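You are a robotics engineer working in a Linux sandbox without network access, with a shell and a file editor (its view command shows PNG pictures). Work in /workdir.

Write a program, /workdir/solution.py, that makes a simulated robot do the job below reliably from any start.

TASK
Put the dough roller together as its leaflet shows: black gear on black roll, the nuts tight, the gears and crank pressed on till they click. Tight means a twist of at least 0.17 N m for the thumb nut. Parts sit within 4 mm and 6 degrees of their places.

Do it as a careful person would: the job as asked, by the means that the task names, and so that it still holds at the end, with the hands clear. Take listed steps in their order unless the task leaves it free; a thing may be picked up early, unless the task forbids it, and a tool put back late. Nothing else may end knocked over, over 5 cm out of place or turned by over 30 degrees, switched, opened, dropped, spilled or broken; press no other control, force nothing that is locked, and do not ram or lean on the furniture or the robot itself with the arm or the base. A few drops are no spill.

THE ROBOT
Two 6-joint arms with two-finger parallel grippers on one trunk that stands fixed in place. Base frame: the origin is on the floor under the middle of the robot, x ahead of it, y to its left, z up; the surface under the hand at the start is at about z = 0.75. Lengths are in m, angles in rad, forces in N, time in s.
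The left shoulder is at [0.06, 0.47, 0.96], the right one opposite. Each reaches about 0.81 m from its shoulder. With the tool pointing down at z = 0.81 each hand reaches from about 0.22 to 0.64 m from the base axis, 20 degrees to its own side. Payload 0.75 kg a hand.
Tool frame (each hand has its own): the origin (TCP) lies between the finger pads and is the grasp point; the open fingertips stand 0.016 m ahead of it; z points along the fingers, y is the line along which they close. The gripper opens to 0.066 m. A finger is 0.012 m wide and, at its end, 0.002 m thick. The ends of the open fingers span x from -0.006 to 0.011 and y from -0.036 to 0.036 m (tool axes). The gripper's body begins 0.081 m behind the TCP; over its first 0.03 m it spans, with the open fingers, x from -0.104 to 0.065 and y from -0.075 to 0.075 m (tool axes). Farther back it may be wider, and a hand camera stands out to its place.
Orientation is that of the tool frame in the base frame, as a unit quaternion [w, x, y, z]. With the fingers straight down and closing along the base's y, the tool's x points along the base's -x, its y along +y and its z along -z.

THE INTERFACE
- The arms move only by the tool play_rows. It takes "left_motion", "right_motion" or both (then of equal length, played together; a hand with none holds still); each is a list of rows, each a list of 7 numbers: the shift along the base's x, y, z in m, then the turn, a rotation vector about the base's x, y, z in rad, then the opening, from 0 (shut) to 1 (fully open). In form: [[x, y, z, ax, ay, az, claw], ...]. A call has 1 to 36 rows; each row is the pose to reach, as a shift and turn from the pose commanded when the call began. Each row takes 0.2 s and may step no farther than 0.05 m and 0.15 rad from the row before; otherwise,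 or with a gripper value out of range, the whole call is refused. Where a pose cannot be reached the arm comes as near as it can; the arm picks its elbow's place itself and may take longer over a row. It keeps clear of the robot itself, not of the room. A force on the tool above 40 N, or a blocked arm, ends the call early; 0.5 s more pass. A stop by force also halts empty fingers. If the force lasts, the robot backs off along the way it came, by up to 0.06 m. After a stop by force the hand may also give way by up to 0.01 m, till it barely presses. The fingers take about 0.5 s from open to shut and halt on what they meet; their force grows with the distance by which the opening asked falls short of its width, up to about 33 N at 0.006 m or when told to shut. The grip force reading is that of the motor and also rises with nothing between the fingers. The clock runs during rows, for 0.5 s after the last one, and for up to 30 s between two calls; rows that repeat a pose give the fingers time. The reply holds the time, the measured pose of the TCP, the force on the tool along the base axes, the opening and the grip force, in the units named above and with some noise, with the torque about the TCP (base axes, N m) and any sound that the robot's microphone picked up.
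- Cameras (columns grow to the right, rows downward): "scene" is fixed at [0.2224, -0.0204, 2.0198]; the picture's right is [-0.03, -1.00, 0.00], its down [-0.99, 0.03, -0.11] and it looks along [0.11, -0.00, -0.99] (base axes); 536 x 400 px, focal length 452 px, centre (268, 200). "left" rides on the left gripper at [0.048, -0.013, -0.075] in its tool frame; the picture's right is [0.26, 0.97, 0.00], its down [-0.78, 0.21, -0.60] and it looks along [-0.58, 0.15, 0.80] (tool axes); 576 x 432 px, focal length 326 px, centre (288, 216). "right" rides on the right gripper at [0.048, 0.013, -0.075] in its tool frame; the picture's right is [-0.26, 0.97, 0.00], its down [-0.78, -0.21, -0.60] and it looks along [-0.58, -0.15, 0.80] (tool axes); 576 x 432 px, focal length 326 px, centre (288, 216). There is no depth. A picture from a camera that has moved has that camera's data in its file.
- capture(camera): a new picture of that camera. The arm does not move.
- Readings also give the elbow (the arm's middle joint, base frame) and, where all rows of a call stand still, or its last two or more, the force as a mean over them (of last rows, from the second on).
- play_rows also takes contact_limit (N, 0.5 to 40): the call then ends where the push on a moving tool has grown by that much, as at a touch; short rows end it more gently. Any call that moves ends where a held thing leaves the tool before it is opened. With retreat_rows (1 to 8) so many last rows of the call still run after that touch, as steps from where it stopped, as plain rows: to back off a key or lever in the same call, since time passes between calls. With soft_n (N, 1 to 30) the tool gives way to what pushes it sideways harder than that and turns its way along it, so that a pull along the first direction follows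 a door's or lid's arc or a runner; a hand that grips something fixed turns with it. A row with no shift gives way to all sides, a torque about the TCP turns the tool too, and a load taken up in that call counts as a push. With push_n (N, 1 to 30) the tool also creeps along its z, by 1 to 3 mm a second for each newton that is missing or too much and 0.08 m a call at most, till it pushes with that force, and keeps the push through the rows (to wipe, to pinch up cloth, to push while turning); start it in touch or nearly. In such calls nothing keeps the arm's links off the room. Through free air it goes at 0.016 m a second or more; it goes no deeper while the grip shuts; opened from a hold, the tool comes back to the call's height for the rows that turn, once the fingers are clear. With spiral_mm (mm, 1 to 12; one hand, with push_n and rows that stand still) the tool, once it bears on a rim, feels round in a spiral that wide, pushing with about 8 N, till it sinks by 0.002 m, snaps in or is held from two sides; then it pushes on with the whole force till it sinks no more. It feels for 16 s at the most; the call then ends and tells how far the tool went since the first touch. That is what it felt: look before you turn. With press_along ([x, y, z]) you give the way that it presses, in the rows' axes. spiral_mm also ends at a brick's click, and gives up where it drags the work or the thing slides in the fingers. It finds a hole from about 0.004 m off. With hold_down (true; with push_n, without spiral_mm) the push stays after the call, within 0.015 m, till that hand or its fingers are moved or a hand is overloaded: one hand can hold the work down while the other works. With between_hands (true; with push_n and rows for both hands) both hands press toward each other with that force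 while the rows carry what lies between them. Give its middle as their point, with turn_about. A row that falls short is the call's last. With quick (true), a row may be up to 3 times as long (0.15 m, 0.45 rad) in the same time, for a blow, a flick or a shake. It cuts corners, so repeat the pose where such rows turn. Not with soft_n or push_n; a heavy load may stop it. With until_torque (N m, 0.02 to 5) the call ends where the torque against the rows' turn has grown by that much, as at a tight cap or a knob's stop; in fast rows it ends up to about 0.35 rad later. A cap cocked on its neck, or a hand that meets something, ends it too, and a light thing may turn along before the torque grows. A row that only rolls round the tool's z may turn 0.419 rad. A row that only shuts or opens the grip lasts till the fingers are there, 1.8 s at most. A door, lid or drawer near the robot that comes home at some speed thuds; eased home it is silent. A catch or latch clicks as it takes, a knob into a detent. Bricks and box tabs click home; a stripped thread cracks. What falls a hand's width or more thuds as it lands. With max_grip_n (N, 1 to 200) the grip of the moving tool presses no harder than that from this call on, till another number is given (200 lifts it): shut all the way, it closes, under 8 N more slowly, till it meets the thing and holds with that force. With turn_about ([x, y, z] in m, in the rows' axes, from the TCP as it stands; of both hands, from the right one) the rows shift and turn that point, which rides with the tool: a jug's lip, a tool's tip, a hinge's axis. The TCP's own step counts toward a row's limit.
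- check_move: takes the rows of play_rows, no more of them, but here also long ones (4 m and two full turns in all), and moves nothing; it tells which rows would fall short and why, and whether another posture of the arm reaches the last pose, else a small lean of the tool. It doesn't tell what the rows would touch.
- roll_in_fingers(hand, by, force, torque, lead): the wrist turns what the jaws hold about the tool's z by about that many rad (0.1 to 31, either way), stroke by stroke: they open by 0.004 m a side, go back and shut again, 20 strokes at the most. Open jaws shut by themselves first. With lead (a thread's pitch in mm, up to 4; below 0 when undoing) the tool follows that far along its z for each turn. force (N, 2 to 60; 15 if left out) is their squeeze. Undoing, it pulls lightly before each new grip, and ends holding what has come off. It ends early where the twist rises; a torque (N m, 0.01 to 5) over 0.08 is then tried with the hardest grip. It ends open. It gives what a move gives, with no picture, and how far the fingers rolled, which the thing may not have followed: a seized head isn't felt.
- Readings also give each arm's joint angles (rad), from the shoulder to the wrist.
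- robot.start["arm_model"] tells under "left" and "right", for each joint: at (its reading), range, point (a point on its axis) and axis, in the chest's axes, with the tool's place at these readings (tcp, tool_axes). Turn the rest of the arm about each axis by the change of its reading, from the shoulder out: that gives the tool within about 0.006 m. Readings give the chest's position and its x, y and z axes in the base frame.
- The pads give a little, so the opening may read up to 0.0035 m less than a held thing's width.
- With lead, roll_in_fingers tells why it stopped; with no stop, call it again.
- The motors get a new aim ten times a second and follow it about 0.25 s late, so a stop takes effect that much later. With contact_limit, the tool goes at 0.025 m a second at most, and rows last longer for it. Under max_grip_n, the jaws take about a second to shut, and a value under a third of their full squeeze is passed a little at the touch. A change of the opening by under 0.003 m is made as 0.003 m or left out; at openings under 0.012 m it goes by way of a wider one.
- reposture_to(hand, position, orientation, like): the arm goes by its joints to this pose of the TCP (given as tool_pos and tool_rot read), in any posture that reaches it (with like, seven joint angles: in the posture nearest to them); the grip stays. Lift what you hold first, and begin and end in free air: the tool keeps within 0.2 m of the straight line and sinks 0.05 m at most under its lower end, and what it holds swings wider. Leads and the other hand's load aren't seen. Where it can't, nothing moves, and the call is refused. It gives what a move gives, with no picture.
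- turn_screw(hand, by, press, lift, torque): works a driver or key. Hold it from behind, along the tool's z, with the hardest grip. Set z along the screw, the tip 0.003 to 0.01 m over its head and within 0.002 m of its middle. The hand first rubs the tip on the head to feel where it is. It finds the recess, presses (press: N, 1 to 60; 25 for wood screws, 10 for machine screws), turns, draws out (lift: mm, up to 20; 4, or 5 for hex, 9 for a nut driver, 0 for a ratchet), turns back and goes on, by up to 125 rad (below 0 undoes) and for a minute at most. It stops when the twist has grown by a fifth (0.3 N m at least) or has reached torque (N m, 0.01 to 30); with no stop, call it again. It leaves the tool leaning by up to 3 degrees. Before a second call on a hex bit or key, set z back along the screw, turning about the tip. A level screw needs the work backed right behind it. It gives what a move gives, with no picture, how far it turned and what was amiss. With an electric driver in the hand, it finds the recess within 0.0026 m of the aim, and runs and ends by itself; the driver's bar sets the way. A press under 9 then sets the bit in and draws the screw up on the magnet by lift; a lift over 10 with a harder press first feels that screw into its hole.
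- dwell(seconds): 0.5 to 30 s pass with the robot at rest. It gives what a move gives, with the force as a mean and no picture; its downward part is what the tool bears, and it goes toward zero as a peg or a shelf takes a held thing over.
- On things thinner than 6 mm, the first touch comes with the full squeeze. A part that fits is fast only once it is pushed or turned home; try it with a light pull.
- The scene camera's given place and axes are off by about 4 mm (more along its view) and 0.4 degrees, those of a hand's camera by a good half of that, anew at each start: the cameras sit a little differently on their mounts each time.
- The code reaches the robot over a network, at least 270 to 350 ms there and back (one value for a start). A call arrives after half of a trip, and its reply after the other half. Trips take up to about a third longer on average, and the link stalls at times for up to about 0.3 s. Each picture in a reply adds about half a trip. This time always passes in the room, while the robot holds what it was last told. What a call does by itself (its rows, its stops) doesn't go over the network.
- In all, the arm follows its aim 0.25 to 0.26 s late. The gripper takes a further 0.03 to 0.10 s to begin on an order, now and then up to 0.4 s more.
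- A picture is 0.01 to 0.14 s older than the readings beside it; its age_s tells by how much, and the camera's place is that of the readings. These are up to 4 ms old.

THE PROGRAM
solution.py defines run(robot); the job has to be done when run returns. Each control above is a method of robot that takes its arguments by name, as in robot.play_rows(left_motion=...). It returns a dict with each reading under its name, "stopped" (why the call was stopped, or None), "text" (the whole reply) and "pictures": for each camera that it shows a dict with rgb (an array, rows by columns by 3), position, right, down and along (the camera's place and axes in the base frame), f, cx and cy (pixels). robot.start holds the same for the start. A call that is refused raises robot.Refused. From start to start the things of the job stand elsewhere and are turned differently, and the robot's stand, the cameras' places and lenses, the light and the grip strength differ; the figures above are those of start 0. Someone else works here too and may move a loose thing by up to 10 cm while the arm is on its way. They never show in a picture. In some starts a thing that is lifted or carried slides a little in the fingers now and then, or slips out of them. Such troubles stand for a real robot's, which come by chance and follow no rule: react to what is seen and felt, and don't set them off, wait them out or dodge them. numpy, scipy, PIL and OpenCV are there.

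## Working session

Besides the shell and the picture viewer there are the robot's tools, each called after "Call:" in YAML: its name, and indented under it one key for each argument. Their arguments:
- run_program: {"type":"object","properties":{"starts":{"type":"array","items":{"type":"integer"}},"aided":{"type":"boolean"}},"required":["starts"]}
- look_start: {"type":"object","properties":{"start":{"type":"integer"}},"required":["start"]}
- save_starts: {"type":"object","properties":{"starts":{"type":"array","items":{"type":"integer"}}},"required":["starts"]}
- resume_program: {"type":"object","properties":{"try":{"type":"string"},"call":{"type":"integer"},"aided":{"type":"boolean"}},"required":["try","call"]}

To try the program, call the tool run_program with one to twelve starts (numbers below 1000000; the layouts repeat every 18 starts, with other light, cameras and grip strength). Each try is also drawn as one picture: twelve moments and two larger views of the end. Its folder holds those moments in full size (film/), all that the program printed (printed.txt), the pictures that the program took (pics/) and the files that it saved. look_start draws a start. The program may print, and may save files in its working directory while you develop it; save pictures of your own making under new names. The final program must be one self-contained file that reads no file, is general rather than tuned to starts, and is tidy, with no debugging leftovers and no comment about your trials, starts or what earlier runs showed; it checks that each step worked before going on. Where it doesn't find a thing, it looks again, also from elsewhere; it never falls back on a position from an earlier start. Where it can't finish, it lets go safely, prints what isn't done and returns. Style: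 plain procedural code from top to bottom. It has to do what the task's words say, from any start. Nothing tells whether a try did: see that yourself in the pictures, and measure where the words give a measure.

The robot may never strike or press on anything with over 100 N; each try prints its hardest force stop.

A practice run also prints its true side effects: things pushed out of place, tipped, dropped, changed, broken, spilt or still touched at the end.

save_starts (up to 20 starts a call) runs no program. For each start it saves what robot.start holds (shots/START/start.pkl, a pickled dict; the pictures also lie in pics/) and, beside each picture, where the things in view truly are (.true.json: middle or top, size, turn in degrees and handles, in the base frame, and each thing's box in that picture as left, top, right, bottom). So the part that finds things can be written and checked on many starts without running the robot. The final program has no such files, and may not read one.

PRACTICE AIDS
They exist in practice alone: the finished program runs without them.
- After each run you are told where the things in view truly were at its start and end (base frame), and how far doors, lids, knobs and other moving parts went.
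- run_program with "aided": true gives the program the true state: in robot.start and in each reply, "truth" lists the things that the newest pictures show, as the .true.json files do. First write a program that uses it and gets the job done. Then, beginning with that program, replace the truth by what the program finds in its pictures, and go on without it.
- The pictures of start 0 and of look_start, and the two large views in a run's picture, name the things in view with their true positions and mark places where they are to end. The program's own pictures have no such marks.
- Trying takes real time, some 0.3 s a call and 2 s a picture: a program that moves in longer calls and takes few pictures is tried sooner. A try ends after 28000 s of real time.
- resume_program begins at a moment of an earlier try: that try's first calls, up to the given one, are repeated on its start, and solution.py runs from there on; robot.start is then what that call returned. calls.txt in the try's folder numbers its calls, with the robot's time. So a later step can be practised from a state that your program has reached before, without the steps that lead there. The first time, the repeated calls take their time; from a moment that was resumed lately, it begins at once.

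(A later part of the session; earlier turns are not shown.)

```bash
cd /workdir && cat src/55_clearance.py src/60_moving.py
```

```text
# ---------------------------------------------------------------- keeping clear of things

TIP = 0.0166
OPEN = 0.066
# A finger's section at some places along the tool's z: z, x from, x to, y from, y to (y counted from half the opening).
FINGER = np.array([(-81, -21, 21, 3, 24), (-58.1, -21, 21, 3, 24), (-58, -32, 28, 6, 30), (-45, -32, 28, 6, 30),
                   (-30, -20.9, 16.9, 5.4, 24.3), (16.6, -1.7, 8.1, 0, 1.64)]) * MM
BODY = np.array([[(-42, -75, -110), (25, 75, -81)], [(25, -36, -110), (66, 36, -72)], [(-104, -35, -152), (40, 35, -98)],
                 [(-34, -34, -215), (34, 34, -110)]]) * MM


def hand_points(width):
    """Points on the fingers (the first 48) and on the gripper's body, in tool axes."""
    fingers = [(x, s * (y + width / 2), row[0]) for row in FINGER[::-1] for s in (1, -1) for x in row[1:3] for y in row[3:]]
    shares = np.indices((3, 3, 2)).reshape(3, -1).T / (2, 2, 1)
    return np.vstack([fingers] + [low + shares * (high - low) for low, high in BODY])


def hand_gap(points, width):
    """About how far each point (tool axes) lies from the gripper. The body counts as a little bigger than it is."""
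    x, y, z = points[..., 0], np.abs(points[..., 1]) - width / 2, points[..., 2]
    x0, x1, y0, y1 = (np.interp(z, FINGER[:, 0], FINGER[:, k]) for k in range(1, 5))
    gap = np.maximum.reduce([0.93 * (x0 - x), 0.97 * (x - x1), y0 - y, 0.9 * (y - y1), z - TIP, FINGER[0, 0] - z])
    for low, high in BODY:
        gap = np.minimum(gap, np.maximum(low - points, points - high).max(-1) - 0.003)
    return gap


def room_gap(points):
    """How far points lie from the table, the boards, the wall, the leaflet and the robot's own platform."""
    gap = np.minimum.reduce([points[..., 2] - floor_under(points), points[..., 1] - TABLE['right'] - 0.002,
                             np.maximum(points[..., 0] - 0.19, points[..., 2] - 0.845)])
    for thing in things_named('leaflet'):
        gap = np.minimum(gap, depth_outside(thing['shape'], apply(inv(thing['T']), points).reshape(-1, 3)).reshape(gap.shape) - 0.012)
    return gap


def cloud_of(shape):
    """Points about 3 mm apart on a shape, without the flat top of a board."""
    if 'cloud' not in shape:
        points = np.vstack([shape['edge'], shape['skin']])
        points = points[points[:, 2] > {'rack board': 8.1 * MM, 'gear board': 8.1 * MM, 'frame': 11.6 * MM}.get(shape['name'], -1)]
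        shape['cloud'] = points[np.unique(np.floor(points / 0.003), axis=0, return_index=True)[1]]
    return shape['cloud']


def obstacles(*ignored):
    """Points on all things that stand or lie on the table."""
    return np.vstack([np.zeros((1, 3))] + [apply(thing['T'], cloud_of(thing['shape'])) for thing in THINGS if thing['state'] != 'held'
                                           and thing['shape']['name'] != 'leaflet' and all(thing is not other for other in ignored)])


def other_arm(arm):
    return ARMS['left' if arm['hand'] == 'right' else 'right']


def nearby(cloud, points, margin):
    return cloud[np.all((cloud > points.min(0) - margin) & (cloud < points.max(0) + margin), 1)]


def hand_room(tools, width, cloud, enough=0.03):
    """The least gap between the gripper and the things round it, at each tool pose. The fingertips may come closest."""
    placed = hand_points(width) @ np.swapaxes(tools[:, :3, :3], 1, 2) + tools[:, None, :3, 3]
    gaps = (room_gap(placed) + np.r_[[0.003] * 8, [0] * 40, [-0.004] * 72]).min(1)
    for k in range(len(tools) if len(cloud) else 0):
        gaps[k] = min(gaps[k], hand_gap(apply(inv(tools[k]), nearby(cloud, placed[k], enough)), width).min(initial=enough))
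    return gaps


def arm_room(arm, qs, alone=False):
    """The least gap between the arm's links and the room or the robot itself, at each posture."""
    balls, radii = arm_balls(arm, qs + joint_error(arm, qs))
    gaps = (room_gap(balls[:, 3:14]) - radii[3:14]).min(1)
    own = np.maximum(norm(balls[:, 13:, :2] - arm['shoulder'][:2]) - 0.11, balls[:, 13:, 2] - 1.02) - radii[13:]
    gaps = np.minimum(gaps, own.min(1))
    if not alone:
        other = other_arm(arm)
        theirs = arm_balls(other, other['q'] + joint_error(other, other['q']))[0]
        gaps = np.minimum(gaps, (norm(balls[:, :, None] - theirs) - radii - radii[:, None]).min((1, 2)))
    return gaps


def clearance(arm, qs, width, cloud):
    """The least gap at each posture between the arm, with what it holds, and all else. A load has to stay over the table."""
    qs = np.reshape(qs, (-1, 6))
    tools = tool_pose(arm, qs)
    gaps = np.minimum(hand_room(tools, width, cloud), arm_room(arm, qs))
    if arm['held']:
        shape = arm['held']['shape']
        for k, T in enumerate(tools @ arm['held']['in hand']):
            corners = apply(T, shape['corners'])
            gaps[k] = min(gaps[k], room_gap(corners).min(), apply(T, shape['middle'])[0] - TABLE['near'] + 0.01,
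                          depth_outside(shape, apply(inv(T), nearby(cloud, corners, 0.03)[::3])).min(initial=0.03))
    return gaps


def joint_line(a, b, step=0.06):
    return a + np.linspace(0, 1, int(np.abs((b - a) * (1, 1, 1, 0.6, 0.6, 0.4)).max() / step) + 2)[:, None] * (b - a)


def route(arm, goal, width):
    """Corners of a way through free air, by joints, from where the arm is to the goal; None if there is none."""
    cloud, start = obstacles(), arm['q']
    ends = clearance(arm, [start, goal], width, cloud) - 0.002

    def is_free(a, b):
        qs = joint_line(a, b)
        needed = np.minimum(0.022, np.min(ends + 0.04 * norm((qs[:, None] - [start, goal])[..., :5]), 1))
        return all(np.all(clearance(arm, qs[k::4], width, cloud) > needed[k::4]) for k in (2, 0, 1, 3) if k < len(qs))
    if is_free(start, goal):
        return [goal]
    rng = np.random.default_rng(0)
    raised = np.array([0, -1, 0.3, 0, 0.3, 0])
    for amount in (0.15, 0.3, 0.5):
        for corners in ([(start + goal) / 2 + amount * raised], [start + amount * raised, goal + amount * raised]):
            corners = list(np.clip(corners, LOW + 0.15, HIGH - 0.08)) + [goal]
            if all(is_free(a, b) for a, b in zip([start] + corners, corners)):
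                return corners
    trees = [[start]], [[goal]]
    for attempt in range(150):
        mine, theirs = trees[attempt % 2], trees[1 - attempt % 2]
        branch = mine[rng.integers(len(mine))]
        corner = np.clip(branch[-1] + rng.uniform(0, 0.4) * raised + rng.normal(0, rng.uniform(0.05, 0.5), 6), LOW + 0.15, HIGH - 0.08)
        if is_free(branch[-1], corner):
            mine.append(branch + [corner])
            for other in sorted(theirs, key=lambda b: norm(b[-1] - corner))[:2]:
                if is_free(corner, other[-1]):
                    way = mine[-1] + other[::-1]
                    return (way[::-1] if attempt % 2 else way)[1:]
    return None


# ---------------------------------------------------------------- moving the arms
# The joints sag under load and stick within a band of friction. Each move aims past its goal by both, and ends with the
# aim back in the middle of the band, so that the arm stays put. What is still missing is learnt as it goes.

SAG = np.array([0, 3.5, 2.2, 12.6, 3.9, 3.4]) * 1e-3
BAND = np.array([2.6, 11, 4, 2.3, 2.6, 2.2]) * 1e-3
BAND_PER_LOAD = np.array([0, 1.23, 0.72, 0.6, 1.5, 0]) * 1e-3
LINK = {}
SOUNDS = []


class Setback(Exception):
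    """Something did not go as planned; the step is to be tried again."""


def call(control, **arguments):
    reply = getattr(LINK['robot'], control)(**arguments)
    take_readings(reply)
    SOUNDS.extend(line for line in reply['text'].split('heard:')[1:])
    return reply


def look(camera):
    return make_view(camera, LINK['robot'].capture(camera=camera)['pictures'][camera])


def tool_of(arm):
    return tool_pose(arm, arm['q'])


def resting_aim(arm, q):
    return q - SAG * gravity_load(arm, q) + arm['trim'].mean(0)


def reposture(arm, aim):
    """Sends the arm by its joints, which also makes its commanded pose known."""
    T = chain(arm, aim)[0]
    x, y, z, w = Rotation.from_matrix(T[:3, :3]).as_quat().tolist()
    arm['aim'] = None
    try:
        reply = call('reposture_to', hand=arm['hand'], position=T[:3, 3].tolist(), orientation=[w, x, y, z], like=np.insert(aim, 2, 0).tolist())
    except LINK['robot'].Refused as refusal:
        raise Setback(f'posture refused: {refusal}')
    if reply['stopped']:
        raise Setback(f"stopped: {reply['stopped']}")
    arm['aim'] = aim


def play(aims, **options):
    """Plays lists of joint aims, one list of equal length for each hand that is to move."""
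    for hand in aims:
        if ARMS[hand]['aim'] is None:
            reposture(ARMS[hand], resting_aim(ARMS[hand], ARMS[hand]['q']))
    hands = list(aims)
    both = np.stack([np.vstack([ARMS[hand]['aim'], aims[hand]]) for hand in hands], 1)
    flanges = np.stack([chain(ARMS[hand], both[:, k])[0] for k, hand in enumerate(hands)], 1)
    rows = []
    for k in range(1, len(both)):
        steps = np.array([difference(a, b) for a, b in zip(flanges[k], flanges[k - 1])])
        pieces = int(max(norm(steps[:, :3]).max() / 0.045, norm(steps[:, 3:]).max() / 0.14)) + 1
        rows += list(np.linspace(both[k - 1], both[k], pieces + 1)[1:])
    for first in range(0, len(rows), 36):
        motions = {}
        for k, hand in enumerate(hands):
            arm, part = ARMS[hand], np.array(rows[first:first + 36])[:, k]
            origin = chain(arm, arm['aim'])[0]
            motions[hand + '_motion'] = [difference(T, origin).tolist() + [arm['claw']] for T in chain(arm, part)[0]]
            arm['aim'] = part[-1]
        reply = call('play_rows', **motions, **options)
        if reply['stopped'] or 'short' in reply['text']:
            for hand in hands:
                ARMS[hand]['aim'] = None
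            break
    return reply


def aims_along(arm, qs, hold=2, rest=True):
    """The aims that take the joints through these angles, and the way that each joint goes last."""
    qs = np.reshape(qs, (-1, 6))
    steps = np.diff(np.vstack([arm['q'], qs]), axis=0)
    ways = np.clip(steps * np.sqrt(len(qs)) / 0.0008, -1, 1)
    band = BAND + BAND_PER_LOAD * np.abs(gravity_load(arm, qs)) + (arm['trim'][1] - arm['trim'][0]) / 2
    aims = resting_aim(arm, qs) + 0.9 * ways * band
    return np.vstack([aims] + [aims[-1]] * hold + [resting_aim(arm, qs[-1])] * rest), ways[-1]


def follow(arm, qs, learning=0.0, hold=2, **options):
    """Moves through some postures, one a row."""
    aims, ways = aims_along(arm, qs, hold)
    reply = play({arm['hand']: aims}, **options)
    if reply['stopped']:
        raise Setback(f"stopped: {reply['stopped']}")
    missing = np.clip(np.reshape(qs, (-1, 6))[-1] - arm['q'], -0.008, 0.008)
    arm['trim'] = np.clip(arm['trim'] + learning * missing * np.array([np.clip(-ways, 0, 1), np.clip(ways, 0, 1)]) ** 2, -0.02, 0.02)
    return reply


def nearest_posture(arm, tool, like):
    options = postures(arm, tool)[0]
    distances = np.nan_to_num(np.abs(options - like).max(1), nan=9)
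    if distances.min() > 0.9:
        raise Setback('out of reach')
    return options[distances.argmin()]


def straight(arm, tool, step, start=None):
    """Postures along the straight way to a tool pose."""
    q = arm['q'] if start is None else start
    origin = tool_pose(arm, q)
    change, qs = difference(tool, origin), []
    count = int(max(norm(change[:3]), 0.15 * norm(change[3:])) / step) + 1
    for share in np.arange(1, count + 1) / count:
        q = nearest_posture(arm, nudged(origin, change * share), q)
        qs.append(q)
    return np.array(qs)


def miss(arm, tool):
    gap = difference(tool, tool_of(arm))
    return max(norm(gap[:3]), 0.08 * norm(gap[3:]))


def glide(arm, tool, step=0.012, within=None):
    """Moves the tool straight through free air and, if asked, corrects till it is within so much of the pose."""
    follow(arm, straight(arm, tool, step), 0.3)
    for _ in range(4):
        if within is None or miss(arm, tool) < within:
            break
        follow(arm, straight(arm, tool, step), 0.5)


def line_up(arm, tool, point, way, size, within=0.4 * MM):
    """Corrects the tool's pose so that a point riding on it lies true across the way. The light joints, which step more
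    finely than the shoulder and the elbow, do it alone where they can."""
    along = np.outer(way, way)
    weights = np.block([[np.eye(3) - 0.8 * along, 0 * along], [0 * along, size * (0.35 * np.eye(3) + 0.65 * along)]])
    for attempt in range(8):
        now = tool_of(arm)
        gap = weights @ lever(now[:3, 3], point) @ difference(tool, now)
        if norm(gap) < within * (1 + 0.1 * attempt):
            break
        for joints in ([0, 3, 4, 5], range(6)):
            J, step = (weights @ jacobian(arm, arm['q'], point))[:, joints], np.zeros(6)
            step[joints] = np.linalg.solve(J.T @ J + 1e-4 * np.eye(len(joints)), J.T @ gap)
            if norm(gap - J @ step[joints]) < 0.8 * within:
                break
        follow(arm, arm['q'] + step, 0.4)
    note('  line_up', attempt, round(norm(gap) * 1000, 2))  #dev


def run_along(arm, corners):
    """Plays a way between postures in rows, with a gentle start and end. Returns whether the arm got there."""
    qs = np.vstack([joint_line(a, b, 0.02)[1:] for a, b in zip([arm['q']] + corners, corners)])
    tools = chain(arm, np.vstack([arm['q'], qs]))[0]
    lengths = np.maximum.reduce([norm(np.diff(tools[:, :3, 3], axis=0)) / 0.036, np.abs(np.diff(np.vstack([arm['q'], qs]), axis=0)).max(1) / 0.14,
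                                 np.linalg.norm(np.diff(tools[:, :3, :3], axis=0), axis=(1, 2)) / 0.18])
    progress = np.cumsum(lengths / np.clip(np.minimum(np.cumsum(lengths), np.cumsum(lengths[::-1])[::-1]) / 2 + 0.3, 0, 1))
    qs = qs[np.unique(np.r_[np.searchsorted(progress, np.arange(1, progress[-1])), len(qs) - 1])]
    stretched = np.abs(qs[:, 4]) < 0.2
    for part in np.split(np.arange(len(qs)), np.flatnonzero(np.diff(stretched)) + 1):
        last = qs[min(part[-1] + stretched[part[0]], len(qs) - 1)]
        if stretched[part[0]]:
            reposture(arm, resting_aim(arm, last))
        else:
            follow(arm, qs[part], hold=1)
        if np.abs(arm['q'] - last).max() > 0.06:
            return False
    return True


def travel(arm, goal):
    """Takes the arm through free air to a posture: in rows or, where they fall short, by its joints."""
    arm['trim'] *= 0.7
    for in_rows in (True, False):
        corners = route(arm, goal, max(arm['width'], arm['claw'] * OPEN))
        if corners is None:
            raise Setback('no free way')
        if in_rows and run_along(arm, corners):
            return
    for a, b in zip([arm['q']] + corners, corners):
        for q in joint_line(a, b, 0.5)[1:]:
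            reposture(arm, resting_aim(arm, q))


def spin(arm, angle, **options):
    """Rolls the tool about its own z with the last joint alone."""
    if arm['aim'] is None:
        reposture(arm, resting_aim(arm, arm['q']))
    axis = chain(arm, arm['aim'])[0][:3, 2]
    rows = [[0, 0, 0] + (axis * a).tolist() + [arm['claw']] for a in np.linspace(0, angle, int(abs(angle) / 0.41) + 2)[1:]]
    reply = call('play_rows', **{arm['hand'] + '_motion': rows}, **options)
    arm['aim'] = None if reply['stopped'] or 'short' in reply['text'] else arm['aim'] + np.eye(6)[5] * angle * arm['side']
    return reply


def set_fingers(arm, width, rows=1, **options):
    arm['claw'] = float(np.clip(width / OPEN, 0, 1))
    return play({arm['hand']: [resting_aim(arm, arm['q']) if arm['aim'] is None else arm['aim']] * rows}, **options)


def parking_posture(arm):
    return postures(arm, pose((0.24, -0.44 * arm['side'], 1.1), np.diag([-1.0, 1, -1])))[0, 0]


def park(arm):
    if np.abs(arm['q'] - parking_posture(arm)).max() > 0.2:
        travel(arm, parking_posture(arm))
```

```bash
cd /workdir && cat src/65_survey.py src/70_grasps.py
```

```text
# ---------------------------------------------------------------- looking round

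RNG = np.random.default_rng(1)
SIGHTINGS = []
SPOT_IN_PICTURE = unit([0, -0.25, 1])


def viewpoints(arm, targets, distances, steepness, margin, tries=600, lowest=0):
    """Random postures in which the hand's camera looks at one of the targets from free air."""
    azimuth, elevation = RNG.uniform(0, 2 * np.pi, tries), np.radians(RNG.uniform(*steepness, tries))
    R = turns(2, azimuth) @ turns(1, np.pi / 2 + elevation) @ turns(2, RNG.uniform(0, 2 * np.pi, tries))
    eyes = np.reshape(targets, (-1, 3))[RNG.integers(np.size(targets) // 3, size=tries)] - R[:, :, 2] * RNG.uniform(*distances, (tries, 1))
    tools = poses(eyes, R @ upright_turn(SPOT_IN_PICTURE)) @ inv(arm['mount'])
    qs = postures(arm, tools[(tools[:, 2, :] @ np.c_[hand_points(OPEN), np.ones(120)].T).min(1) > lowest]).reshape(-1, 6)
    qs = qs[(np.abs(qs[:, 4]) > 0.3) & (np.abs(qs[:, 3]) < 1.9) & (qs[:, 2] > 0.45)][:tries // 4]
    return qs[clearance(arm, qs, OPEN, obstacles()[::4]) > margin] if len(qs) else qs


def joint_distance(qs, q):
    return norm((qs - q) * (2, 2, 1.5, 1, 1.5, 0.6))


def visit(arm, qs):
    """Takes a picture from each posture that can be reached, the nearest first."""
    views, qs = [], list(qs)
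    park(other_arm(arm))
    while qs:
        try:
            travel(arm, qs.pop(int(joint_distance(np.array(qs), arm['q']).argmin())))
            views.append(look(arm['hand']))
        except Setback:
            pass
    return views


def sharpness_over(view, cells):
    rays = view['T'][:3, 3] - cells
    return in_sight(view, cells) * np.minimum(0.36 / norm(rays), 1) ** 2 * unit(rays)[:, 2] ** 2


def sweep(arm, cells, wanted, count):
    """Pictures that between them show these cells of the table; wanted tells how much each cell still needs."""
    qs = viewpoints(arm, cells, (0.3, 0.42), (55, 90), 0.025, 1500, 0.93)
    if not len(qs):
        return []
    covers = np.array([sharpness_over(dict(arm['sample view'], T=T), cells) for T in tool_pose(arm, qs) @ arm['mount']])
    chosen = []
    for _ in range(count):
        best = np.argmax(covers @ wanted)
        chosen.append(qs[best])
        wanted *= 1 - 0.75 * covers[best]
        covers[joint_distance(qs, qs[best]) < 0.6] = 0
    return visit(arm, chosen)


def table_cells():
    cells = MAP[::8, ::8].reshape(-1, 3).astype(float)
    return cells[on_table(cells, 0) & (cells[:, 0] < TABLE['near'] + 0.53) & (cells[:, 1] < TABLE['right'] + 1.13)]


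def survey():
    """Finds the frame and what stands round it, calibrates both arms on them and returns pictures of the whole table."""
    for arm in ARMS.values():
        reposture(arm, resting_aim(arm, arm['q']) - (0, 0.15, 0, 0, 0, 0))
        reposture(arm, resting_aim(arm, parking_posture(arm)))
    scene = look('scene')
    TABLE.update(right=-0.75)
    frame = find_landmark(scene, 'frame', clues([scene], KINDS['frame'], 1, (), 0.07)[0], 0.06, 36)
    for name, offset, reach in (('rack board', (0, 0.29, 0), 0.11), ('gear board', (0, -0.35, 0), 0.11), ('leaflet', (0.29, -0.04, 0), 0.12)):
        find_landmark(scene, name, frame['T'][:3, 3] + offset, reach, 26)
    TABLE.update(right=-0.56)
    views = [scene]
    sightings = sightings_of(frame, views, fit(views, frame['shape'], frame['T'], belief(LYING_FLAT), (3, 2), doubt=3))
    for arm in ARMS.values():
        qs = viewpoints(arm, middle_of(frame), (0.27, 0.36), (42, 90), 0.028, 2000, 0.96)
        chosen = [qs[joint_distance(qs, arm['q']).argmin()]]
        while len(chosen) < 6:
            chosen.append(qs[np.min([joint_distance(qs, q) for q in chosen], 0).argmax()])
        seen = visit(arm, chosen)
        find_mount(arm, seen)
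        arm['sample view'] = dict(seen[0], image=None, joints=dict(seen[0]['joints']))
        sightings += [sighting for view in seen for sighting in sight_frame(frame, view)]
        views += seen
    calibrate(sightings, views)
    find_table(views)
    cells = table_cells()
    wanted = np.prod([1 - 0.5 * sharpness_over(view, cells) for view in views], 0)
    for arm, count in ((ARMS['right'], 7), (ARMS['left'], 4)):
        views += sweep(arm, cells, wanted, count)
    for reaches in ((8, 6, 4, 3, 2), (3, 2)):
        sightings = []
        for thing in things_named('frame', 'rack board', 'gear board'):
            sightings += sightings_of(thing, views, fit(views, thing['shape'], thing['T'], belief(LYING_FLAT), reaches, all_but(thing), 3))
        calibrate(sightings, views)
    find_table(views)
    SIGHTINGS.extend(sightings)
    return views


def look_round(centre=None, radius=0.0):
    """New pictures of the whole table, or of what lies within a radius of a spot."""
    cells = table_cells()
    cells = cells if centre is None else cells[norm(cells - centre) < radius]
    wanted, views = np.ones(len(cells)), []
    for arm in ARMS.values() if centre is None else [nearer_arm(centre)]:
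        arm['claw'] = 1.0
        views += sweep(arm, cells, wanted, 6 if centre is None else 4) if len(cells) else []
    return views


PARTS = {'cover': 1, 'guard': 1, 'block': 2, 'bar': 2, 'idler roll': 1, 'drive roll': 1, 'black gear': 1, 'white gear': 1, 'crank': 1,
         'nut': 4, 'tray': 1, 'chute': 1}


def take_stock(views, least):
    """Adds the parts that the views show to the known things. Returns the names of those still missing."""
    for name, count in PARTS.items():
        missing = count - len(things_named(name))
        for found in find(views, name, missing) if missing else ():
            note('stock', name, round(found['quality'], 2), truth_error(KINDS[name], found['T']))  #dev
            if found['quality'] > least:
                THINGS.append(dict(shape=KINDS[name], T=settled(KINDS[name], found['T']), state='loose', views=[]))
    return [name for name, count in PARTS.items() if len(things_named(name)) < count]


def nearer_arm(spot):
    return min(ARMS.values(), key=lambda arm: norm(spot - arm['shoulder']))


def close_views(arm, points, count, others, taken=()):
    """Pictures of some points from near by, each from another side than the pictures already taken."""
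    spot = points.mean(0)
    radius = norm(points - spot).max()
    arm['claw'] = 1.0
    qs = viewpoints(arm, spot, (0.11 + 0.8 * radius, 0.16 + 1.6 * radius), (32, 82), 0.016, 1600)
    qs = qs[np.argsort(joint_distance(qs, arm['q']))[:50]]
    cameras = tool_pose(arm, qs) @ arm['mount']
    rays = cameras[:, :3, 3] - spot
    merits = np.array([unblocked(dict(arm['sample view'], T=T), points, others).mean() ** 2 for T in cameras]) / norm(rays)
    merits *= (0.5 + unit(rays)[:, 2]) / (1 + 0.15 * joint_distance(qs, arm['q']))
    sides, chosen = [unit(view['T'][:3, 3] - spot) for view in taken], []
    while len(chosen) < min(count, len(qs)):
        k = np.argmax(merits * np.prod([np.minimum(norm(unit(rays) - side) / 0.7, 1) for side in sides], 0))
        chosen.append(qs[k])
        sides.append(unit(rays[k]))
    return visit(arm, chosen)


def marks_of(thing):
    return apply(thing['T'], thing['shape']['edge'][evenly(np.arange(len(thing['shape']['edge'])), 24)])


def inspect(thing):
    """Looks closely at a loose part to learn how it lies. If it is no longer there, it is searched for."""
    shape, others = thing['shape'], all_but(thing)
    for attempt in range(4):
        arm, views = nearer_arm(middle_of(thing)), []
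        for count in (2, 1):
            views += close_views(arm, marks_of(thing), count, others, views)
            found = examine(views, shape, middle_of(thing), 0.008 + 0.3 * shape['radius'], others, [thing['T']])
            note('inspect', shape['name'], round(found['quality'], 2), found['quality'] and truth_error(shape, found['T']))  #dev
            found['quality'] and snap('inspect', found['views'], shape, found['seen'])  #dev
            if not 0.25 < found['quality'] < 0.6:
                break
        if found['quality'] > 0.45 - 0.03 * attempt:
            thing.update(T=settled(shape, found['T']), views=found['views'])
            return
        search(thing, look_round(middle_of(thing), 0.14) if attempt == 0 else look_round())
    raise Setback(f"the {shape['name']} is not to be found")


def search(thing, views):
    """Looks for a part that is no longer where it was."""
    for found in find(views, thing['shape']['name'], 1, all_but(thing)):
        note('search', thing['shape']['name'], round(found['quality'], 2), truth_error(thing['shape'], found['T']))  #dev
        if found['quality'] > 0.3:
            thing['T'] = settled(thing['shape'], found['T'])
            thing.pop('way', None)


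# ---------------------------------------------------------------- how the parts are held and where they go

def pinch(point, axis, width, bites=(7,), cost=0.0, slack=6, pad=2.5):
    """Two facing spots on a part, in mm. bites: how far the fingertips may reach past them; slack: the room beside each open finger."""
    return dict(point=np.array(point) * MM, axis=unit(axis), width=width * MM, bites=np.array(bites) * MM, cost=cost,
                opening=np.clip(width + 2 * slack, 13, 66) * MM, pad=pad * MM)


def across_x(degrees):
    return np.array([0, np.cos(np.radians(degrees)), np.sin(np.radians(degrees))])


ROLL_PINCHES = [pinch((x, 0, 0), EY, 30, (7, 4), abs(x) / 12, 4) for x in (3, -12, 18)]
GEAR_PINCHES = [pinch((20, 0, 0), EY, 18, (5, 3), 0, 4), pinch((6, 0, 0), EY, 33, (6,), 1.5, 4), pinch((12, 0, 0), EX, 24, (7,), 2)]
PINCHES = {
    'frame': [pinch((x, y, 82), EY, 24.8, (8,)) for x in (-70.1, 70.1) for y in (-42.6, 42.6)] + [pinch((x, 0, 58), EX, 15.8, (8,), 0.3) for x in (-70.1, 70.1)],
    'tray': [pinch((x, 59.9, 12), across_x(-12.5), 2, (7, 4), abs(x) / 30) for x in (0, -12, 12, -28, 28)]
            + [pinch((44.9, y, 12), across_x(-12.5)[[1, 0, 2]], 2, (7, 4), abs(y) / 30) for y in (0, -30, 30)],
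    'block': [pinch((0, 0, 18), EX, 23, (9, 5)), pinch((0, 22, 9), EX, 23, (6,), 1.2), pinch((0, 0, 13), EZ, 26, (7,), 0.5), pinch((0, 25, 13), EZ, 26, (7,), 1.2)]
             + [pinch((x, 0, 22), EY, 59.2, (4, 2), 1.2) for x in (0, 2)],
    'drive roll': ROLL_PINCHES,
    'idler roll': ROLL_PINCHES,
    'bar': [pinch((0, 0, 15), EX, 12, (4.8, 2.5)), pinch((0, 0, 16), EY, 40, (5, 3), 0.5), pinch((3, 0, 18), EY, 40, (5, 3), 0.7), pinch((0, 0, 10), EZ, 20, (5,), 0.8), pinch((0, 32, 4), EX, 16, (3,), 1.5)],
    'nut': [pinch((0, 0, 11), EY, 24, (7, 4), 0, 5, 0), pinch((0, 0, 8.5), EZ, 17, (6,), 0.8)],
    'white gear': GEAR_PINCHES,
    'black gear': GEAR_PINCHES,
    'cover': [pinch((1, 0, 106), EY, 11.4, (8, 4)), pinch((1, 0, 106), EX, 20, (8, 4), 0.4)]
             + [pinch((-7, y, z), EY, 2.5, (6,), 1.5) for y in (-37.75, 37.75) for z in (4, 50)] + [pinch((0, y, 60), EX, 31.4, (8,), 1.5) for y in (-36, 36)]
             + [pinch((14, y, 55), EY, width, (6,), 1.2, 3) for y, width in ((-31.15, 15.7), (15.4, 47.2))],
    'crank': [pinch((15.5, 0, 0), across_x(a), 19.8, (6, 4), 0, 5) for a in range(0, 180, 15)]
             + [pinch((x, 0, -52), across_x(a), 19.2, (6,), 1.5, 5) for a in range(0, 180, 45) for x in (22, 42)] + [pinch((7.25, 0, -26), EX, 4.5, (4,), 1.5)],
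    'guard': [pinch((x, 12, 54), EY, 27.9, (9,), abs(x) / 40) for x in (0, -30, 30)] + [pinch((x, 0, 36), EY, 3.8, (8,), 1) for x in (-42, 42)]
             + [pinch((x, 15, 54), EZ, 4, (5, 2), 0.5 + abs(x) / 60, 4) for x in (0, -44, 44)]
             + [pinch((x, y, z), across_x(a), width, (0, -1.2), 1 + abs(x) / 30, 3) for x in (0, -20, 20)
                for y, z, a, width in ((1.9, 28, 90, 56), (7.35, 27.65, 78, 58), (11.5, 27.4, 70, 60.8))],
    'chute': [pinch((x, y, 54.2 + 0.522 * (y + 25.2)), EX, 2.5, (4.5, 2.5), abs(y) / 40) for x in (-51.45, 51.45) for y in (-15, 3, 21)]
             + [pinch((x, 0, 12), EY, 3.6, (7,), 1 + abs(x) / 60) for x in (0, -45, 45)]
             + [pinch((0, y, 44.2 + 0.522 * (y + 25.2)), across_x(117.6), 2.7, (7,), 0.5) for y in (-17, 23)]}


def twins_of(shape):
    """The turns that leave a shape looking the same."""
    if shape['round_about'] is not None:
        return poses(np.zeros(3), turns(int(shape['round_about'].argmax()), np.radians(np.arange(0, 360, 15))))
    return poses(np.zeros(3), turns(2, np.radians([0, 180] if shape['twofold'] else [0])))


def grasps_of(shape):
    """All grasps in which the gripper fits round a shape; 'tools' holds the tool's pose in the shape's axes for each twin."""
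    if 'grasps' not in shape:
        shape['grasps'], points, known = [], np.vstack([shape['edge'], shape['skin'][::2]]), set()
        for spot in PINCHES[shape['name']]:
            x = EX if abs(spot['axis'][0]) < 0.9 else EY
            spins = np.c_[x, spot['axis'], np.cross(x, spot['axis'])] @ turns(1, np.radians(np.arange(0, 360, 15)))
            for R in np.vstack([spins, spins * (-1, -1, 1)]):
                for rank, bite in enumerate(spot['bites']):
                    tools = twins_of(shape) @ pose(spot['point'] - R @ (spot['pad'], 0, TIP - bite), R)
                    keys = {tuple(np.round(tool.ravel() * 2000 + 0.123)) for tool in tools}
                    if not keys & known:
                        known |= keys
                        held = apply(inv(tools[0]), points)
                        if hand_gap(held, spot['width']).min() > -0.0007 and hand_gap(np.vstack([held, held[::3] + 0.015 * EZ]), spot['opening']).min() > 0.0012:
                            shape['grasps'].append(dict(spot, tools=tools, cost=spot['cost'] + 0.3 * rank))
    return shape['grasps']


def seat(name, place, entry, way=-EZ):
    """A part's place in the frame's axes, the way it goes in and how far before its place it first meets something (mm)."""
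    return dict(name=name, T=pose(np.array(place) * MM), entry=entry * MM, way=way, thing=None, done=False)


STEPS = ([seat('tray', (0, 0, 11.5), 77)] + [seat('block', (x, 0, 66), 26) for x in (-70.1, 70.1)]
         + [seat('idler roll', (0, 15.5, 84), 20), seat('drive roll', (0, -15.5, 84), 20)] + [seat('bar', (x, 0, 92), 22) for x in (-70.1, 70.1)]
         + [seat('nut', (x, y, 100), 14) for x, y in ((70.1, 44.1), (-70.1, -44.1), (-70.1, 44.1), (70.1, -44.1))]
         + [seat('black gear', (87, 15.5, 84), 22.5, -EX), seat('white gear', (87, -15.5, 84), 50.5, -EX), seat('cover', (98.6, 0, 11.5), 106),
            seat('crank', (117, -15.5, 84), 20.5, -EX), seat('guard', (0, -46.1, 60.5), 27.5), seat('chute', (0, 46.1, 60.5), 27.5)])


def frame_pose():
    return things_named('frame')[0]['T']
```

```bash
cd /workdir && cat src/72_planning.py src/75_handling.py
```

```text
# ---------------------------------------------------------------- planning who carries a part, and by way of where

HANDS = ('left', 'right')
STAND_OFF = 0.045
HOP_COST = 3.0
STANDS = {'drive roll': (), 'idler roll': (), 'white gear': (EX, -EX), 'black gear': (EX, -EX), 'block': (EZ, EX, EY), 'nut': (EZ, EX),
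          'bar': (EZ, EX), 'cover': (EZ, EX, -EX), 'guard': KINDS['guard']['rests'][:2], 'chute': KINDS['chute']['rests'][:2]}


def backed(tool, distance):
    return shifted(tool, -distance * tool[:3, 2])


def posture_cost(q):
    """Postures are poor with the elbow stretched, the wrist straight or a joint near its end."""
    ends = np.minimum(q - LOW, HIGH - q)[..., 3:].min(-1)
    cost = (8 * np.maximum(0.8 - q[..., 2], 0) ** 2 + 10 * np.maximum(0.6 - np.abs(q[..., 4]), 0) ** 2 + 20 * np.maximum(0.35 - ends, 0) ** 2
            + 100 * np.maximum(q[..., 1] - HIGH[1] + 0.12, 0) ** 2 + 0.3 * (np.abs(q[..., 3]) > 1.9))
    return np.where((q[..., 2] > 0.45) & (np.abs(q[..., 4]) > 0.22) & (ends > 0.1), cost, np.inf)


def lean_cost(tools, way):
    return 0.8 * (1 - tools[..., :3, 2] @ unit(way))


def stance(arm, tool, grasp, way, cloud):
    """The cost and posture of holding a part that comes or leaves along the way, with room for the open hand to come and go."""
    tools = np.array([tool, backed(tool, STAND_OFF / 3), backed(tool, STAND_OFF), shifted(tool, -way / 2), shifted(tool, -way)])
    gap = hand_room(tools[:1], grasp['opening'], cloud, 0.006)[0]
    if gap < 0.0008:
        return np.inf, None
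    qs = postures(arm, tools)
    costs = np.where(np.abs(qs - qs[0]).max((0, 2)) < 0.8, posture_cost(qs[0]), np.inf)
    costs[~((qs[..., 2] > 0.38) & (qs[..., 4] * np.sign(qs[0, :, 4]) > 0.15)).all(0)] = np.inf
    for k in np.argsort(costs):
        if costs[k] < np.inf and arm_room(arm, qs[:, k], True).min() > 0.008:
            gap = min(gap, hand_room(tools[1:3], grasp['opening'], cloud, 0.006).min(), hand_room(tools[[0, 3, 4]], grasp['width'], cloud, 0.006).min())
            if gap > 0.0008:
                return costs[k] + lean_cost(tool, way) + 0.08 * max(5 - gap / MM, 0) ** 2, qs[0, k]
    return np.inf, None


def site(places, way, grasps, extra=0.0):
    """Some poses of a part, with a first, hopeful cost for each hand, grasp and twin."""
    places, tools = np.reshape(places, (-1, 4, 4)), np.array([grasp['tools'] for grasp in grasps])
    costs = np.full((len(places), 2) + tools.shape[:2], np.inf, np.float32)
    corners = np.c_[hand_points(0.013)[[0, 1, 2, 3, 4, 5, 6, 7] + list(range(48, 84))], np.ones(44)]
    for k, T in enumerate(places):
        placed = T @ tools
        fits = (placed[..., 2, :] @ corners.T).min(-1) > TABLE_Z - 0.003
        for h, hand in enumerate(HANDS):
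            near = fits & (norm(placed[..., :3, :] @ (0, 0, -0.2, 1) - ARMS[hand]['shoulder']) < 0.603)
            if near.any():
                costs[k, h][near] = posture_cost(postures(ARMS[hand], placed[near])).min(1) + lean_cost(placed[near], way)
    extra = np.zeros(len(places)) + extra
    costs += extra[:, None, None, None]
    return dict(places=places, way=way, extra=extra, costs=costs, least=costs.min(3), known={})


def free_spots(radius, cloud, keep_out):
    """Flat, free spots for a thing of this size: some near each arm and some that both may reach. Also how tight each is."""
    cells = MAP[::3, ::3].reshape(-1, 3).astype(float)
    ring = cells[:, None] + np.c_[circle(radius + 0.004, sides=8), np.zeros(8)]
    floors = floor_under(ring)
    cells[:, 2] = floors[:, 0]
    freedom = np.minimum(cKDTree(np.vstack([cloud, keep_out])[:, :2]).query(cells[:, :2])[0] - radius, room_gap(cells + 0.1 * EZ) - radius)
    good = (np.ptp(floors, axis=1) == 0) & (cells[:, 2] < BOARD_Z + 0.001) & on_table(cells, radius + 0.012) & (freedom > 0.006)
    good &= room_gap(ring + 0.02 * EZ).min(1) > 0.004
    cells, tightness = cells[good], np.maximum(1 - freedom[good] / 0.05, 0)
    left, right = (norm(cells - ARMS[hand]['shoulder'] * (1, 1, 0) - cells * EZ) for hand in HANDS)
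    chosen = []
    for distance, count in ((np.abs(left - 0.45), 3), (np.abs(right - 0.45), 3), (np.maximum(left, right), 4), (left + right + np.maximum(left - 0.57, 0) * 3, 2),
                            (left + right + np.maximum(right - 0.57, 0) * 3, 2)):
        merits = -distance - 0.08 * tightness ** 2
        for _ in range(count if len(cells) else 0):
            for k in chosen:
                merits[norm(cells - cells[k]) < 0.05] = -np.inf
            chosen += [merits.argmax()] * int(merits.max() > -np.inf)
    return cells[chosen], tightness[chosen]


def staging(shape, grasps, cloud, keep_out=np.zeros((0, 3))):
    """Poses in which a part may be put down for a while."""
    places, extra = [], []
    for up in STANDS.get(shape['name'], shape['rests']):
        corners = (shape['corners'] - shape['middle']) @ upright_turn(up).T
        turning = shape['round_about'] is None or abs(up @ shape['round_about']) < 0.9
        yaws = turns(2, np.radians(np.arange(0, 180 if shape['twofold'] and up[2] > 0.9 else 360, 30 if turning else 360)))
        for spot, tightness in zip(*free_spots(norm(corners[:, :2]).max(), cloud, keep_out)):
            for R in yaws @ upright_turn(up):
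                places.append(pose(spot - corners[:, 2].min() * EZ - R @ shape['middle'], R))
                extra.append(0.3 * tightness)
    return site(places, -0.04 * EZ, grasps, np.array(extra))


def settle(where, k, h, g, grasps, cloud):
    """Checks the best twin of a hopeful entry in full. Returns the cost, the tool's pose and the posture once it has stood the check."""
    twin = where['costs'][k, h, g].argmin()
    if (k, h, g, twin) in where['known']:
        return where['known'][k, h, g, twin]
    tool = where['places'][k] @ grasps[g]['tools'][twin]
    cost, q = stance(ARMS[HANDS[h]], tool, grasps[g], where['way'], nearby(cloud, tool[None, :3, 3], 0.27))
    where['known'][k, h, g, twin] = dict(tool=tool, q=q, T=tool @ inv(grasps[g]['tools'][0]), arm=ARMS[HANDS[h]], grasp=grasps[g], place=k)
    where['costs'][k, h, g, twin] = cost + where['extra'][k]
    where['least'][k, h, g] = where['costs'][k, h, g].min()
    return None


def cheapest_way(start, between, goal, grasps, cloud):
    """The cheapest chain of holds from the start to the goal, through up to three places between. Returns its cost and its holds."""
    own = np.array([grasp['cost'] for grasp in grasps], np.float32)
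    for _ in range(3000):
        onward, resting = [goal['least'].min(0, initial=np.inf) + own], []
        for _ in range(3 if between and len(between['places']) else 0):
            resting.append((between['least'] + onward[-1]).min((1, 2)))
            onward.append((between['least'] + resting[-1][:, None, None]).min(0) + own + HOP_COST)
        totals = start['least'][0] + np.array(onward)
        hops, h, g = np.unravel_index(totals.argmin(), totals.shape)
        if totals.min() == np.inf:
            break
        entries = [(start, 0, h, g)]
        for level in range(hops - 1, -1, -1):
            k = (between['least'][:, h, g] + resting[level]).argmin()
            entries.append((between, k, h, g))
            h, g = np.unravel_index((between['least'][k] + onward[level]).argmin(), onward[level].shape)
            entries.append((between, k, h, g))
        entries.append((goal, goal['least'][:, h, g].argmin(), h, g))
        holds = [settle(*entry, grasps, cloud) for entry in entries]
        if all(holds):
            return totals.min(), holds
    return np.inf, None


def seat_site(steps, grasps):
    """Some seats for one kind of part as a goal. The crank may go on turned about its shaft; a nut needs the tool along its stud."""
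    step, places = steps[0], frame_pose() @ np.array([step['T'] for step in steps])
    way = frame_pose()[:3, :3] @ step['way']
    if step['name'] == 'crank':
        angles = np.radians(np.arange(-120, 121, 15))
        return site(places @ poses(np.zeros(3), turns(0, angles)), way * (step['entry'] + 0.015), grasps, 0.5 * np.abs(angles))
    goal = site(places, way * (step['entry'] + 0.015), grasps)
    if step['name'] == 'nut':
        askew = np.array([grasp['tools'][0][2, 2] > -0.99 for grasp in grasps])
        goal['costs'][:, :, askew] = goal['least'][:, :, askew] = np.inf
    return goal


def plan(thing, steps, ignored=()):
    """The first carry toward one of some seats: the holds at its start and end, and the step if the end is that step's seat."""
    grasps, cloud = grasps_of(thing['shape']), obstacles(thing, *ignored)
    start, goal = site(thing['T'], way_out(thing), grasps), seat_site(steps, grasps)
    cost, holds = cheapest_way(start, None, goal, grasps, cloud)
    if cost > HOP_COST + 1.5:
        cost, holds = cheapest_way(start, staging(thing['shape'], grasps, cloud), goal, grasps, cloud)
    if not holds:
        return dict(cost=np.inf)
    return dict(cost=cost, start=holds[0], end=holds[1], step=steps[holds[1]['place'] % len(steps)] if len(holds) == 2 else None)


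def way_out(thing):
    """The way along which a part came to where it is: back along it the part comes free."""
    return thing.get('way', -0.045 * EZ)


# ---------------------------------------------------------------- picking up and putting down

def sight(thing):
    """Looks once more at a part that the hand is about to take. Returns its pose as this hand sees it from here."""
    shape, views, others = thing['shape'], thing['views'], all_but(thing)
    lean = 0.004 if lies_flat(shape, thing['T']) else 0.05
    found = fit(views, shape, thing['T'], belief([0.004] * 3 + [lean, lean, 0.1]), (10, 7, 5, 3, 2), others, 1.8)
    last = judge(views[-1:], shape, dict(counts=found['counts'][-1:], edges=found['edges'][-1:], seen=found['seen'][-1:]), others)
    note('  sight', round(last['quality'], 2), found['counts'][-1], difference(found['seen'][-1], thing['T'])[:3] * 1000)  #dev
    snap('sight', views[-1:], shape, found['seen'][-1:])  #dev
    if last['quality'] < 0.3 or mismatch(shape, found['seen'][-1], thing['T']) > 0.012:
        raise Setback(f"the {shape['name']} is not where it was")
    return aligned(shape, found['seen'][-1], thing['T'])


def grip(arm, grasp):
    """Shuts the fingers and checks that they have met something as wide as the grasp."""
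    set_fingers(arm, 0, 2)
    note('  grip', round(arm['width'] * 1000, 1), 'of', round(grasp['width'] * 1000, 1))  #dev
    return max(grasp['width'] - 0.005, 0.3 * grasp['width']) < arm['width'] < grasp['width'] + 0.004


def let_go(arm, opening):
    """Eases the arm, opens the fingers and draws the hand back."""
    thing, arm['held'] = arm['held'], None
    if thing:
        thing.update(T=tool_of(arm) @ thing['in hand'], state='loose', views=[])
    follow(arm, arm['q'], hold=0)
    set_fingers(arm, opening, 2)
    tool = tool_of(arm)
    for distance in (STAND_OFF, 0.6 * STAND_OFF, 0.3 * STAND_OFF):
        if np.isfinite(postures(arm, backed(tool, distance))).any():
            return glide(arm, backed(tool, distance), 0.008)


def approach(thing, hold):
    """Brings the open hand round a part, steered by its camera. Returns the part's pose as the hand last saw it."""
    arm, grasp, shape = hold['arm'], hold['grasp'], thing['shape']
    on_part, T = inv(thing['T']) @ hold['tool'], thing['T']
    park(other_arm(arm))
    arm['claw'] = grasp['opening'] / OPEN
    travel(arm, straight(arm, backed(hold['tool'], STAND_OFF), 0.02, hold['q'])[-1])
    near = 0.004 + min(0.02, np.max(TIP - apply(inv(on_part), shape['corners'])[:, 2]))
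    for distance in (near + 0.004, near):
        thing['views'] = thing['views'][-3:] + [look(arm['hand'])]
        T = sight(thing)
        tool = T @ on_part
        if distance > near:
            glide(arm, backed(tool, distance))
        else:
            line_up(arm, backed(tool, distance), tool[:3, 3], tool[:3, 2], 0.02, max(0.0005, (grasp['opening'] - grasp['width']) / 12))
    low = room_gap(apply(hold['tool'], hand_points(grasp['opening'])[:8])).min() < 0.0012
    glide(arm, shifted(tool, -0.003 * EZ * low), 0.005, None if low else 0.0012)
    note('  at grasp', difference(tool_of(arm), tool)[:3] * 1000, 'low' * int(low))  #dev
    return T


def centred(tool, T, grasp):
    """The part's pose in tool axes once the shutting fingers have squared it between them."""
    in_hand = inv(tool) @ T
    planned = inv(grasp['tools'][0])
    point, axis = apply(in_hand, grasp['point']), in_hand[:3, :3] @ planned[1, :3]
    return nudged(in_hand, np.r_[-point[1] * EY, np.cross(axis, EY)], point)


def check_grip(arm):
    """Notices if the fingers have lost what they held."""
    thing = arm['held']
    if thing and arm['width'] < max(thing['gripped'] - 0.0045, 0.4 * thing['gripped']):
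        T = tool_of(arm) @ thing['in hand']
        corners = apply(T, thing['shape']['corners'])
        thing.update(state='loose', views=[], T=shifted(T, -EZ * (corners[:, 2] - floor_under(corners)).min()))
        thing['grasp']['cost'] += 1
        arm['held'] = None
        raise Setback(f"the {thing['shape']['name']} has slipped out of the fingers")


def see_held(arm, view):
    """Finds the held part's pose in the fingers. It is taken to lie as it was gripped unless the picture clearly says otherwise."""
    check_grip(arm)
    thing, tool = arm['held'], tool_pose(arm, view['joints'][arm['hand']])
    shape, expected, pad = thing['shape'], tool @ thing['as gripped'], apply(tool, (0, 0, 0.01))
    L = lever(expected[:3, 3], pad)

    def fitted(guess, spreads, reaches):
        prior = L.T @ belief(spreads, tool[:3, :3]) @ L
        return judge([view], shape, fit([view], shape, guess, prior, reaches, (), 0.05), ())
    found = fitted(expected, [0.001, 0.0003, 0.001, 0.005, 0.006, 0.005], (9, 6, 4, 3, 2))
    spins = (0,) if found['quality'] > 0.9 * thing.get('held quality', 0.62) else (0, 0.1, -0.1, 0.25, -0.25)
    slid = max([fitted(nudged(expected, np.r_[0, 0, 0, spin * tool[:3, 1]], pad), [0.002, 0.0004, 0.002, 0.04, 0.06, 0.03], (16, 11, 7, 4, 3, 2))
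                for spin in spins], key=lambda f: f['quality'])
    note('  held', round(found['quality'], 2), round(slid['quality'], 2), found['counts'], len(spins), *[difference(inv(tool) @ aligned(shape, f['T'], expected), thing['as gripped']) * [1000, 1000, 1000, 57, 57, 57] for f in (found, slid)], round(arm['width'] * 1000, 1))  #dev
    if slid['quality'] > max(found['quality'] + 0.04, 0.3):
        found = slid
        thing['as gripped'] = inv(tool) @ aligned(shape, slid['T'], expected)
    snap('held', [view], shape, found['seen'])  #dev
    if found['quality'] > 0.25:
        thing.update({'in hand': inv(tool) @ aligned(shape, found['T'], expected), 'held quality': found['quality']})
    thing['T'] = tool @ thing['in hand']


def pick(thing, hold):
    arm, grasp = hold['arm'], hold['grasp']
    twin = inv(thing['T']) @ hold['T']
    T = approach(thing, hold) @ twin
    tool = tool_of(arm)
    if not grip(arm, grasp):
        grasp['cost'] += 0.5
        let_go(arm, grasp['opening'])
        raise Setback(f"the fingers missed the {thing['shape']['name']}")
    thing.pop('held quality', None)
    thing.update({'state': 'held', 'gripped': arm['width'], 'grasp': grasp, 'taken from': hold})
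    thing['in hand'] = thing['as gripped'] = centred(tool, T, grasp)
    arm['held'] = thing
    glide(arm, shifted(tool_of(arm), -way_out(thing)), 0.006)
    thing.pop('way', None)
    see_held(arm, look(arm['hand']))


def tool_for(arm, T):
    return T @ inv(arm['held']['in hand'])


def carry_to(arm, T, like):
    """Carries the held part through free air to a pose and looks at it there."""
    travel(arm, nearest_posture(arm, tool_for(arm, T), like))
    view = look(arm['hand'])
    see_held(arm, view)
    return view


def set_down(arm, hold):
    """Stands the held part on the table."""
    thing = arm['held']
    carry_to(arm, shifted(hold['T'], 0.035 * EZ), hold['q'])
    glide(arm, tool_for(arm, shifted(hold['T'], 0.004 * EZ)), 0.008)
    for depth in (0.003, 0.006):
        goal = tool_for(arm, shifted(hold['T'], -depth * EZ))
        follow(arm, straight(arm, goal, 0.002))
        note('  down', depth, difference(tool_of(arm), goal)[:3] * 1000)  #dev
        if tool_of(arm)[2, 3] - goal[2, 3] > 0.002:
            break
    let_go(arm, thing['grasp']['opening'])
    thing['T'] = settled(thing['shape'], thing['T'])


def put_down(arm):
    """Frees the hand: stands the part on a free spot as it is held now, or else puts it back."""
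    thing = arm['held']
    grasps, cloud = [dict(thing['grasp'], tools=twins_of(thing['shape']) @ inv(thing['in hand']))], obstacles()
    where, h, hold = staging(thing['shape'], grasps, cloud), HANDS.index(arm['hand']), None
    while not hold and where['least'][:, h].min(initial=np.inf) < np.inf:
        hold = settle(where, where['least'][:, h, 0].argmin(), h, 0, grasps, cloud)
    set_down(arm, hold or thing['taken from'])
```

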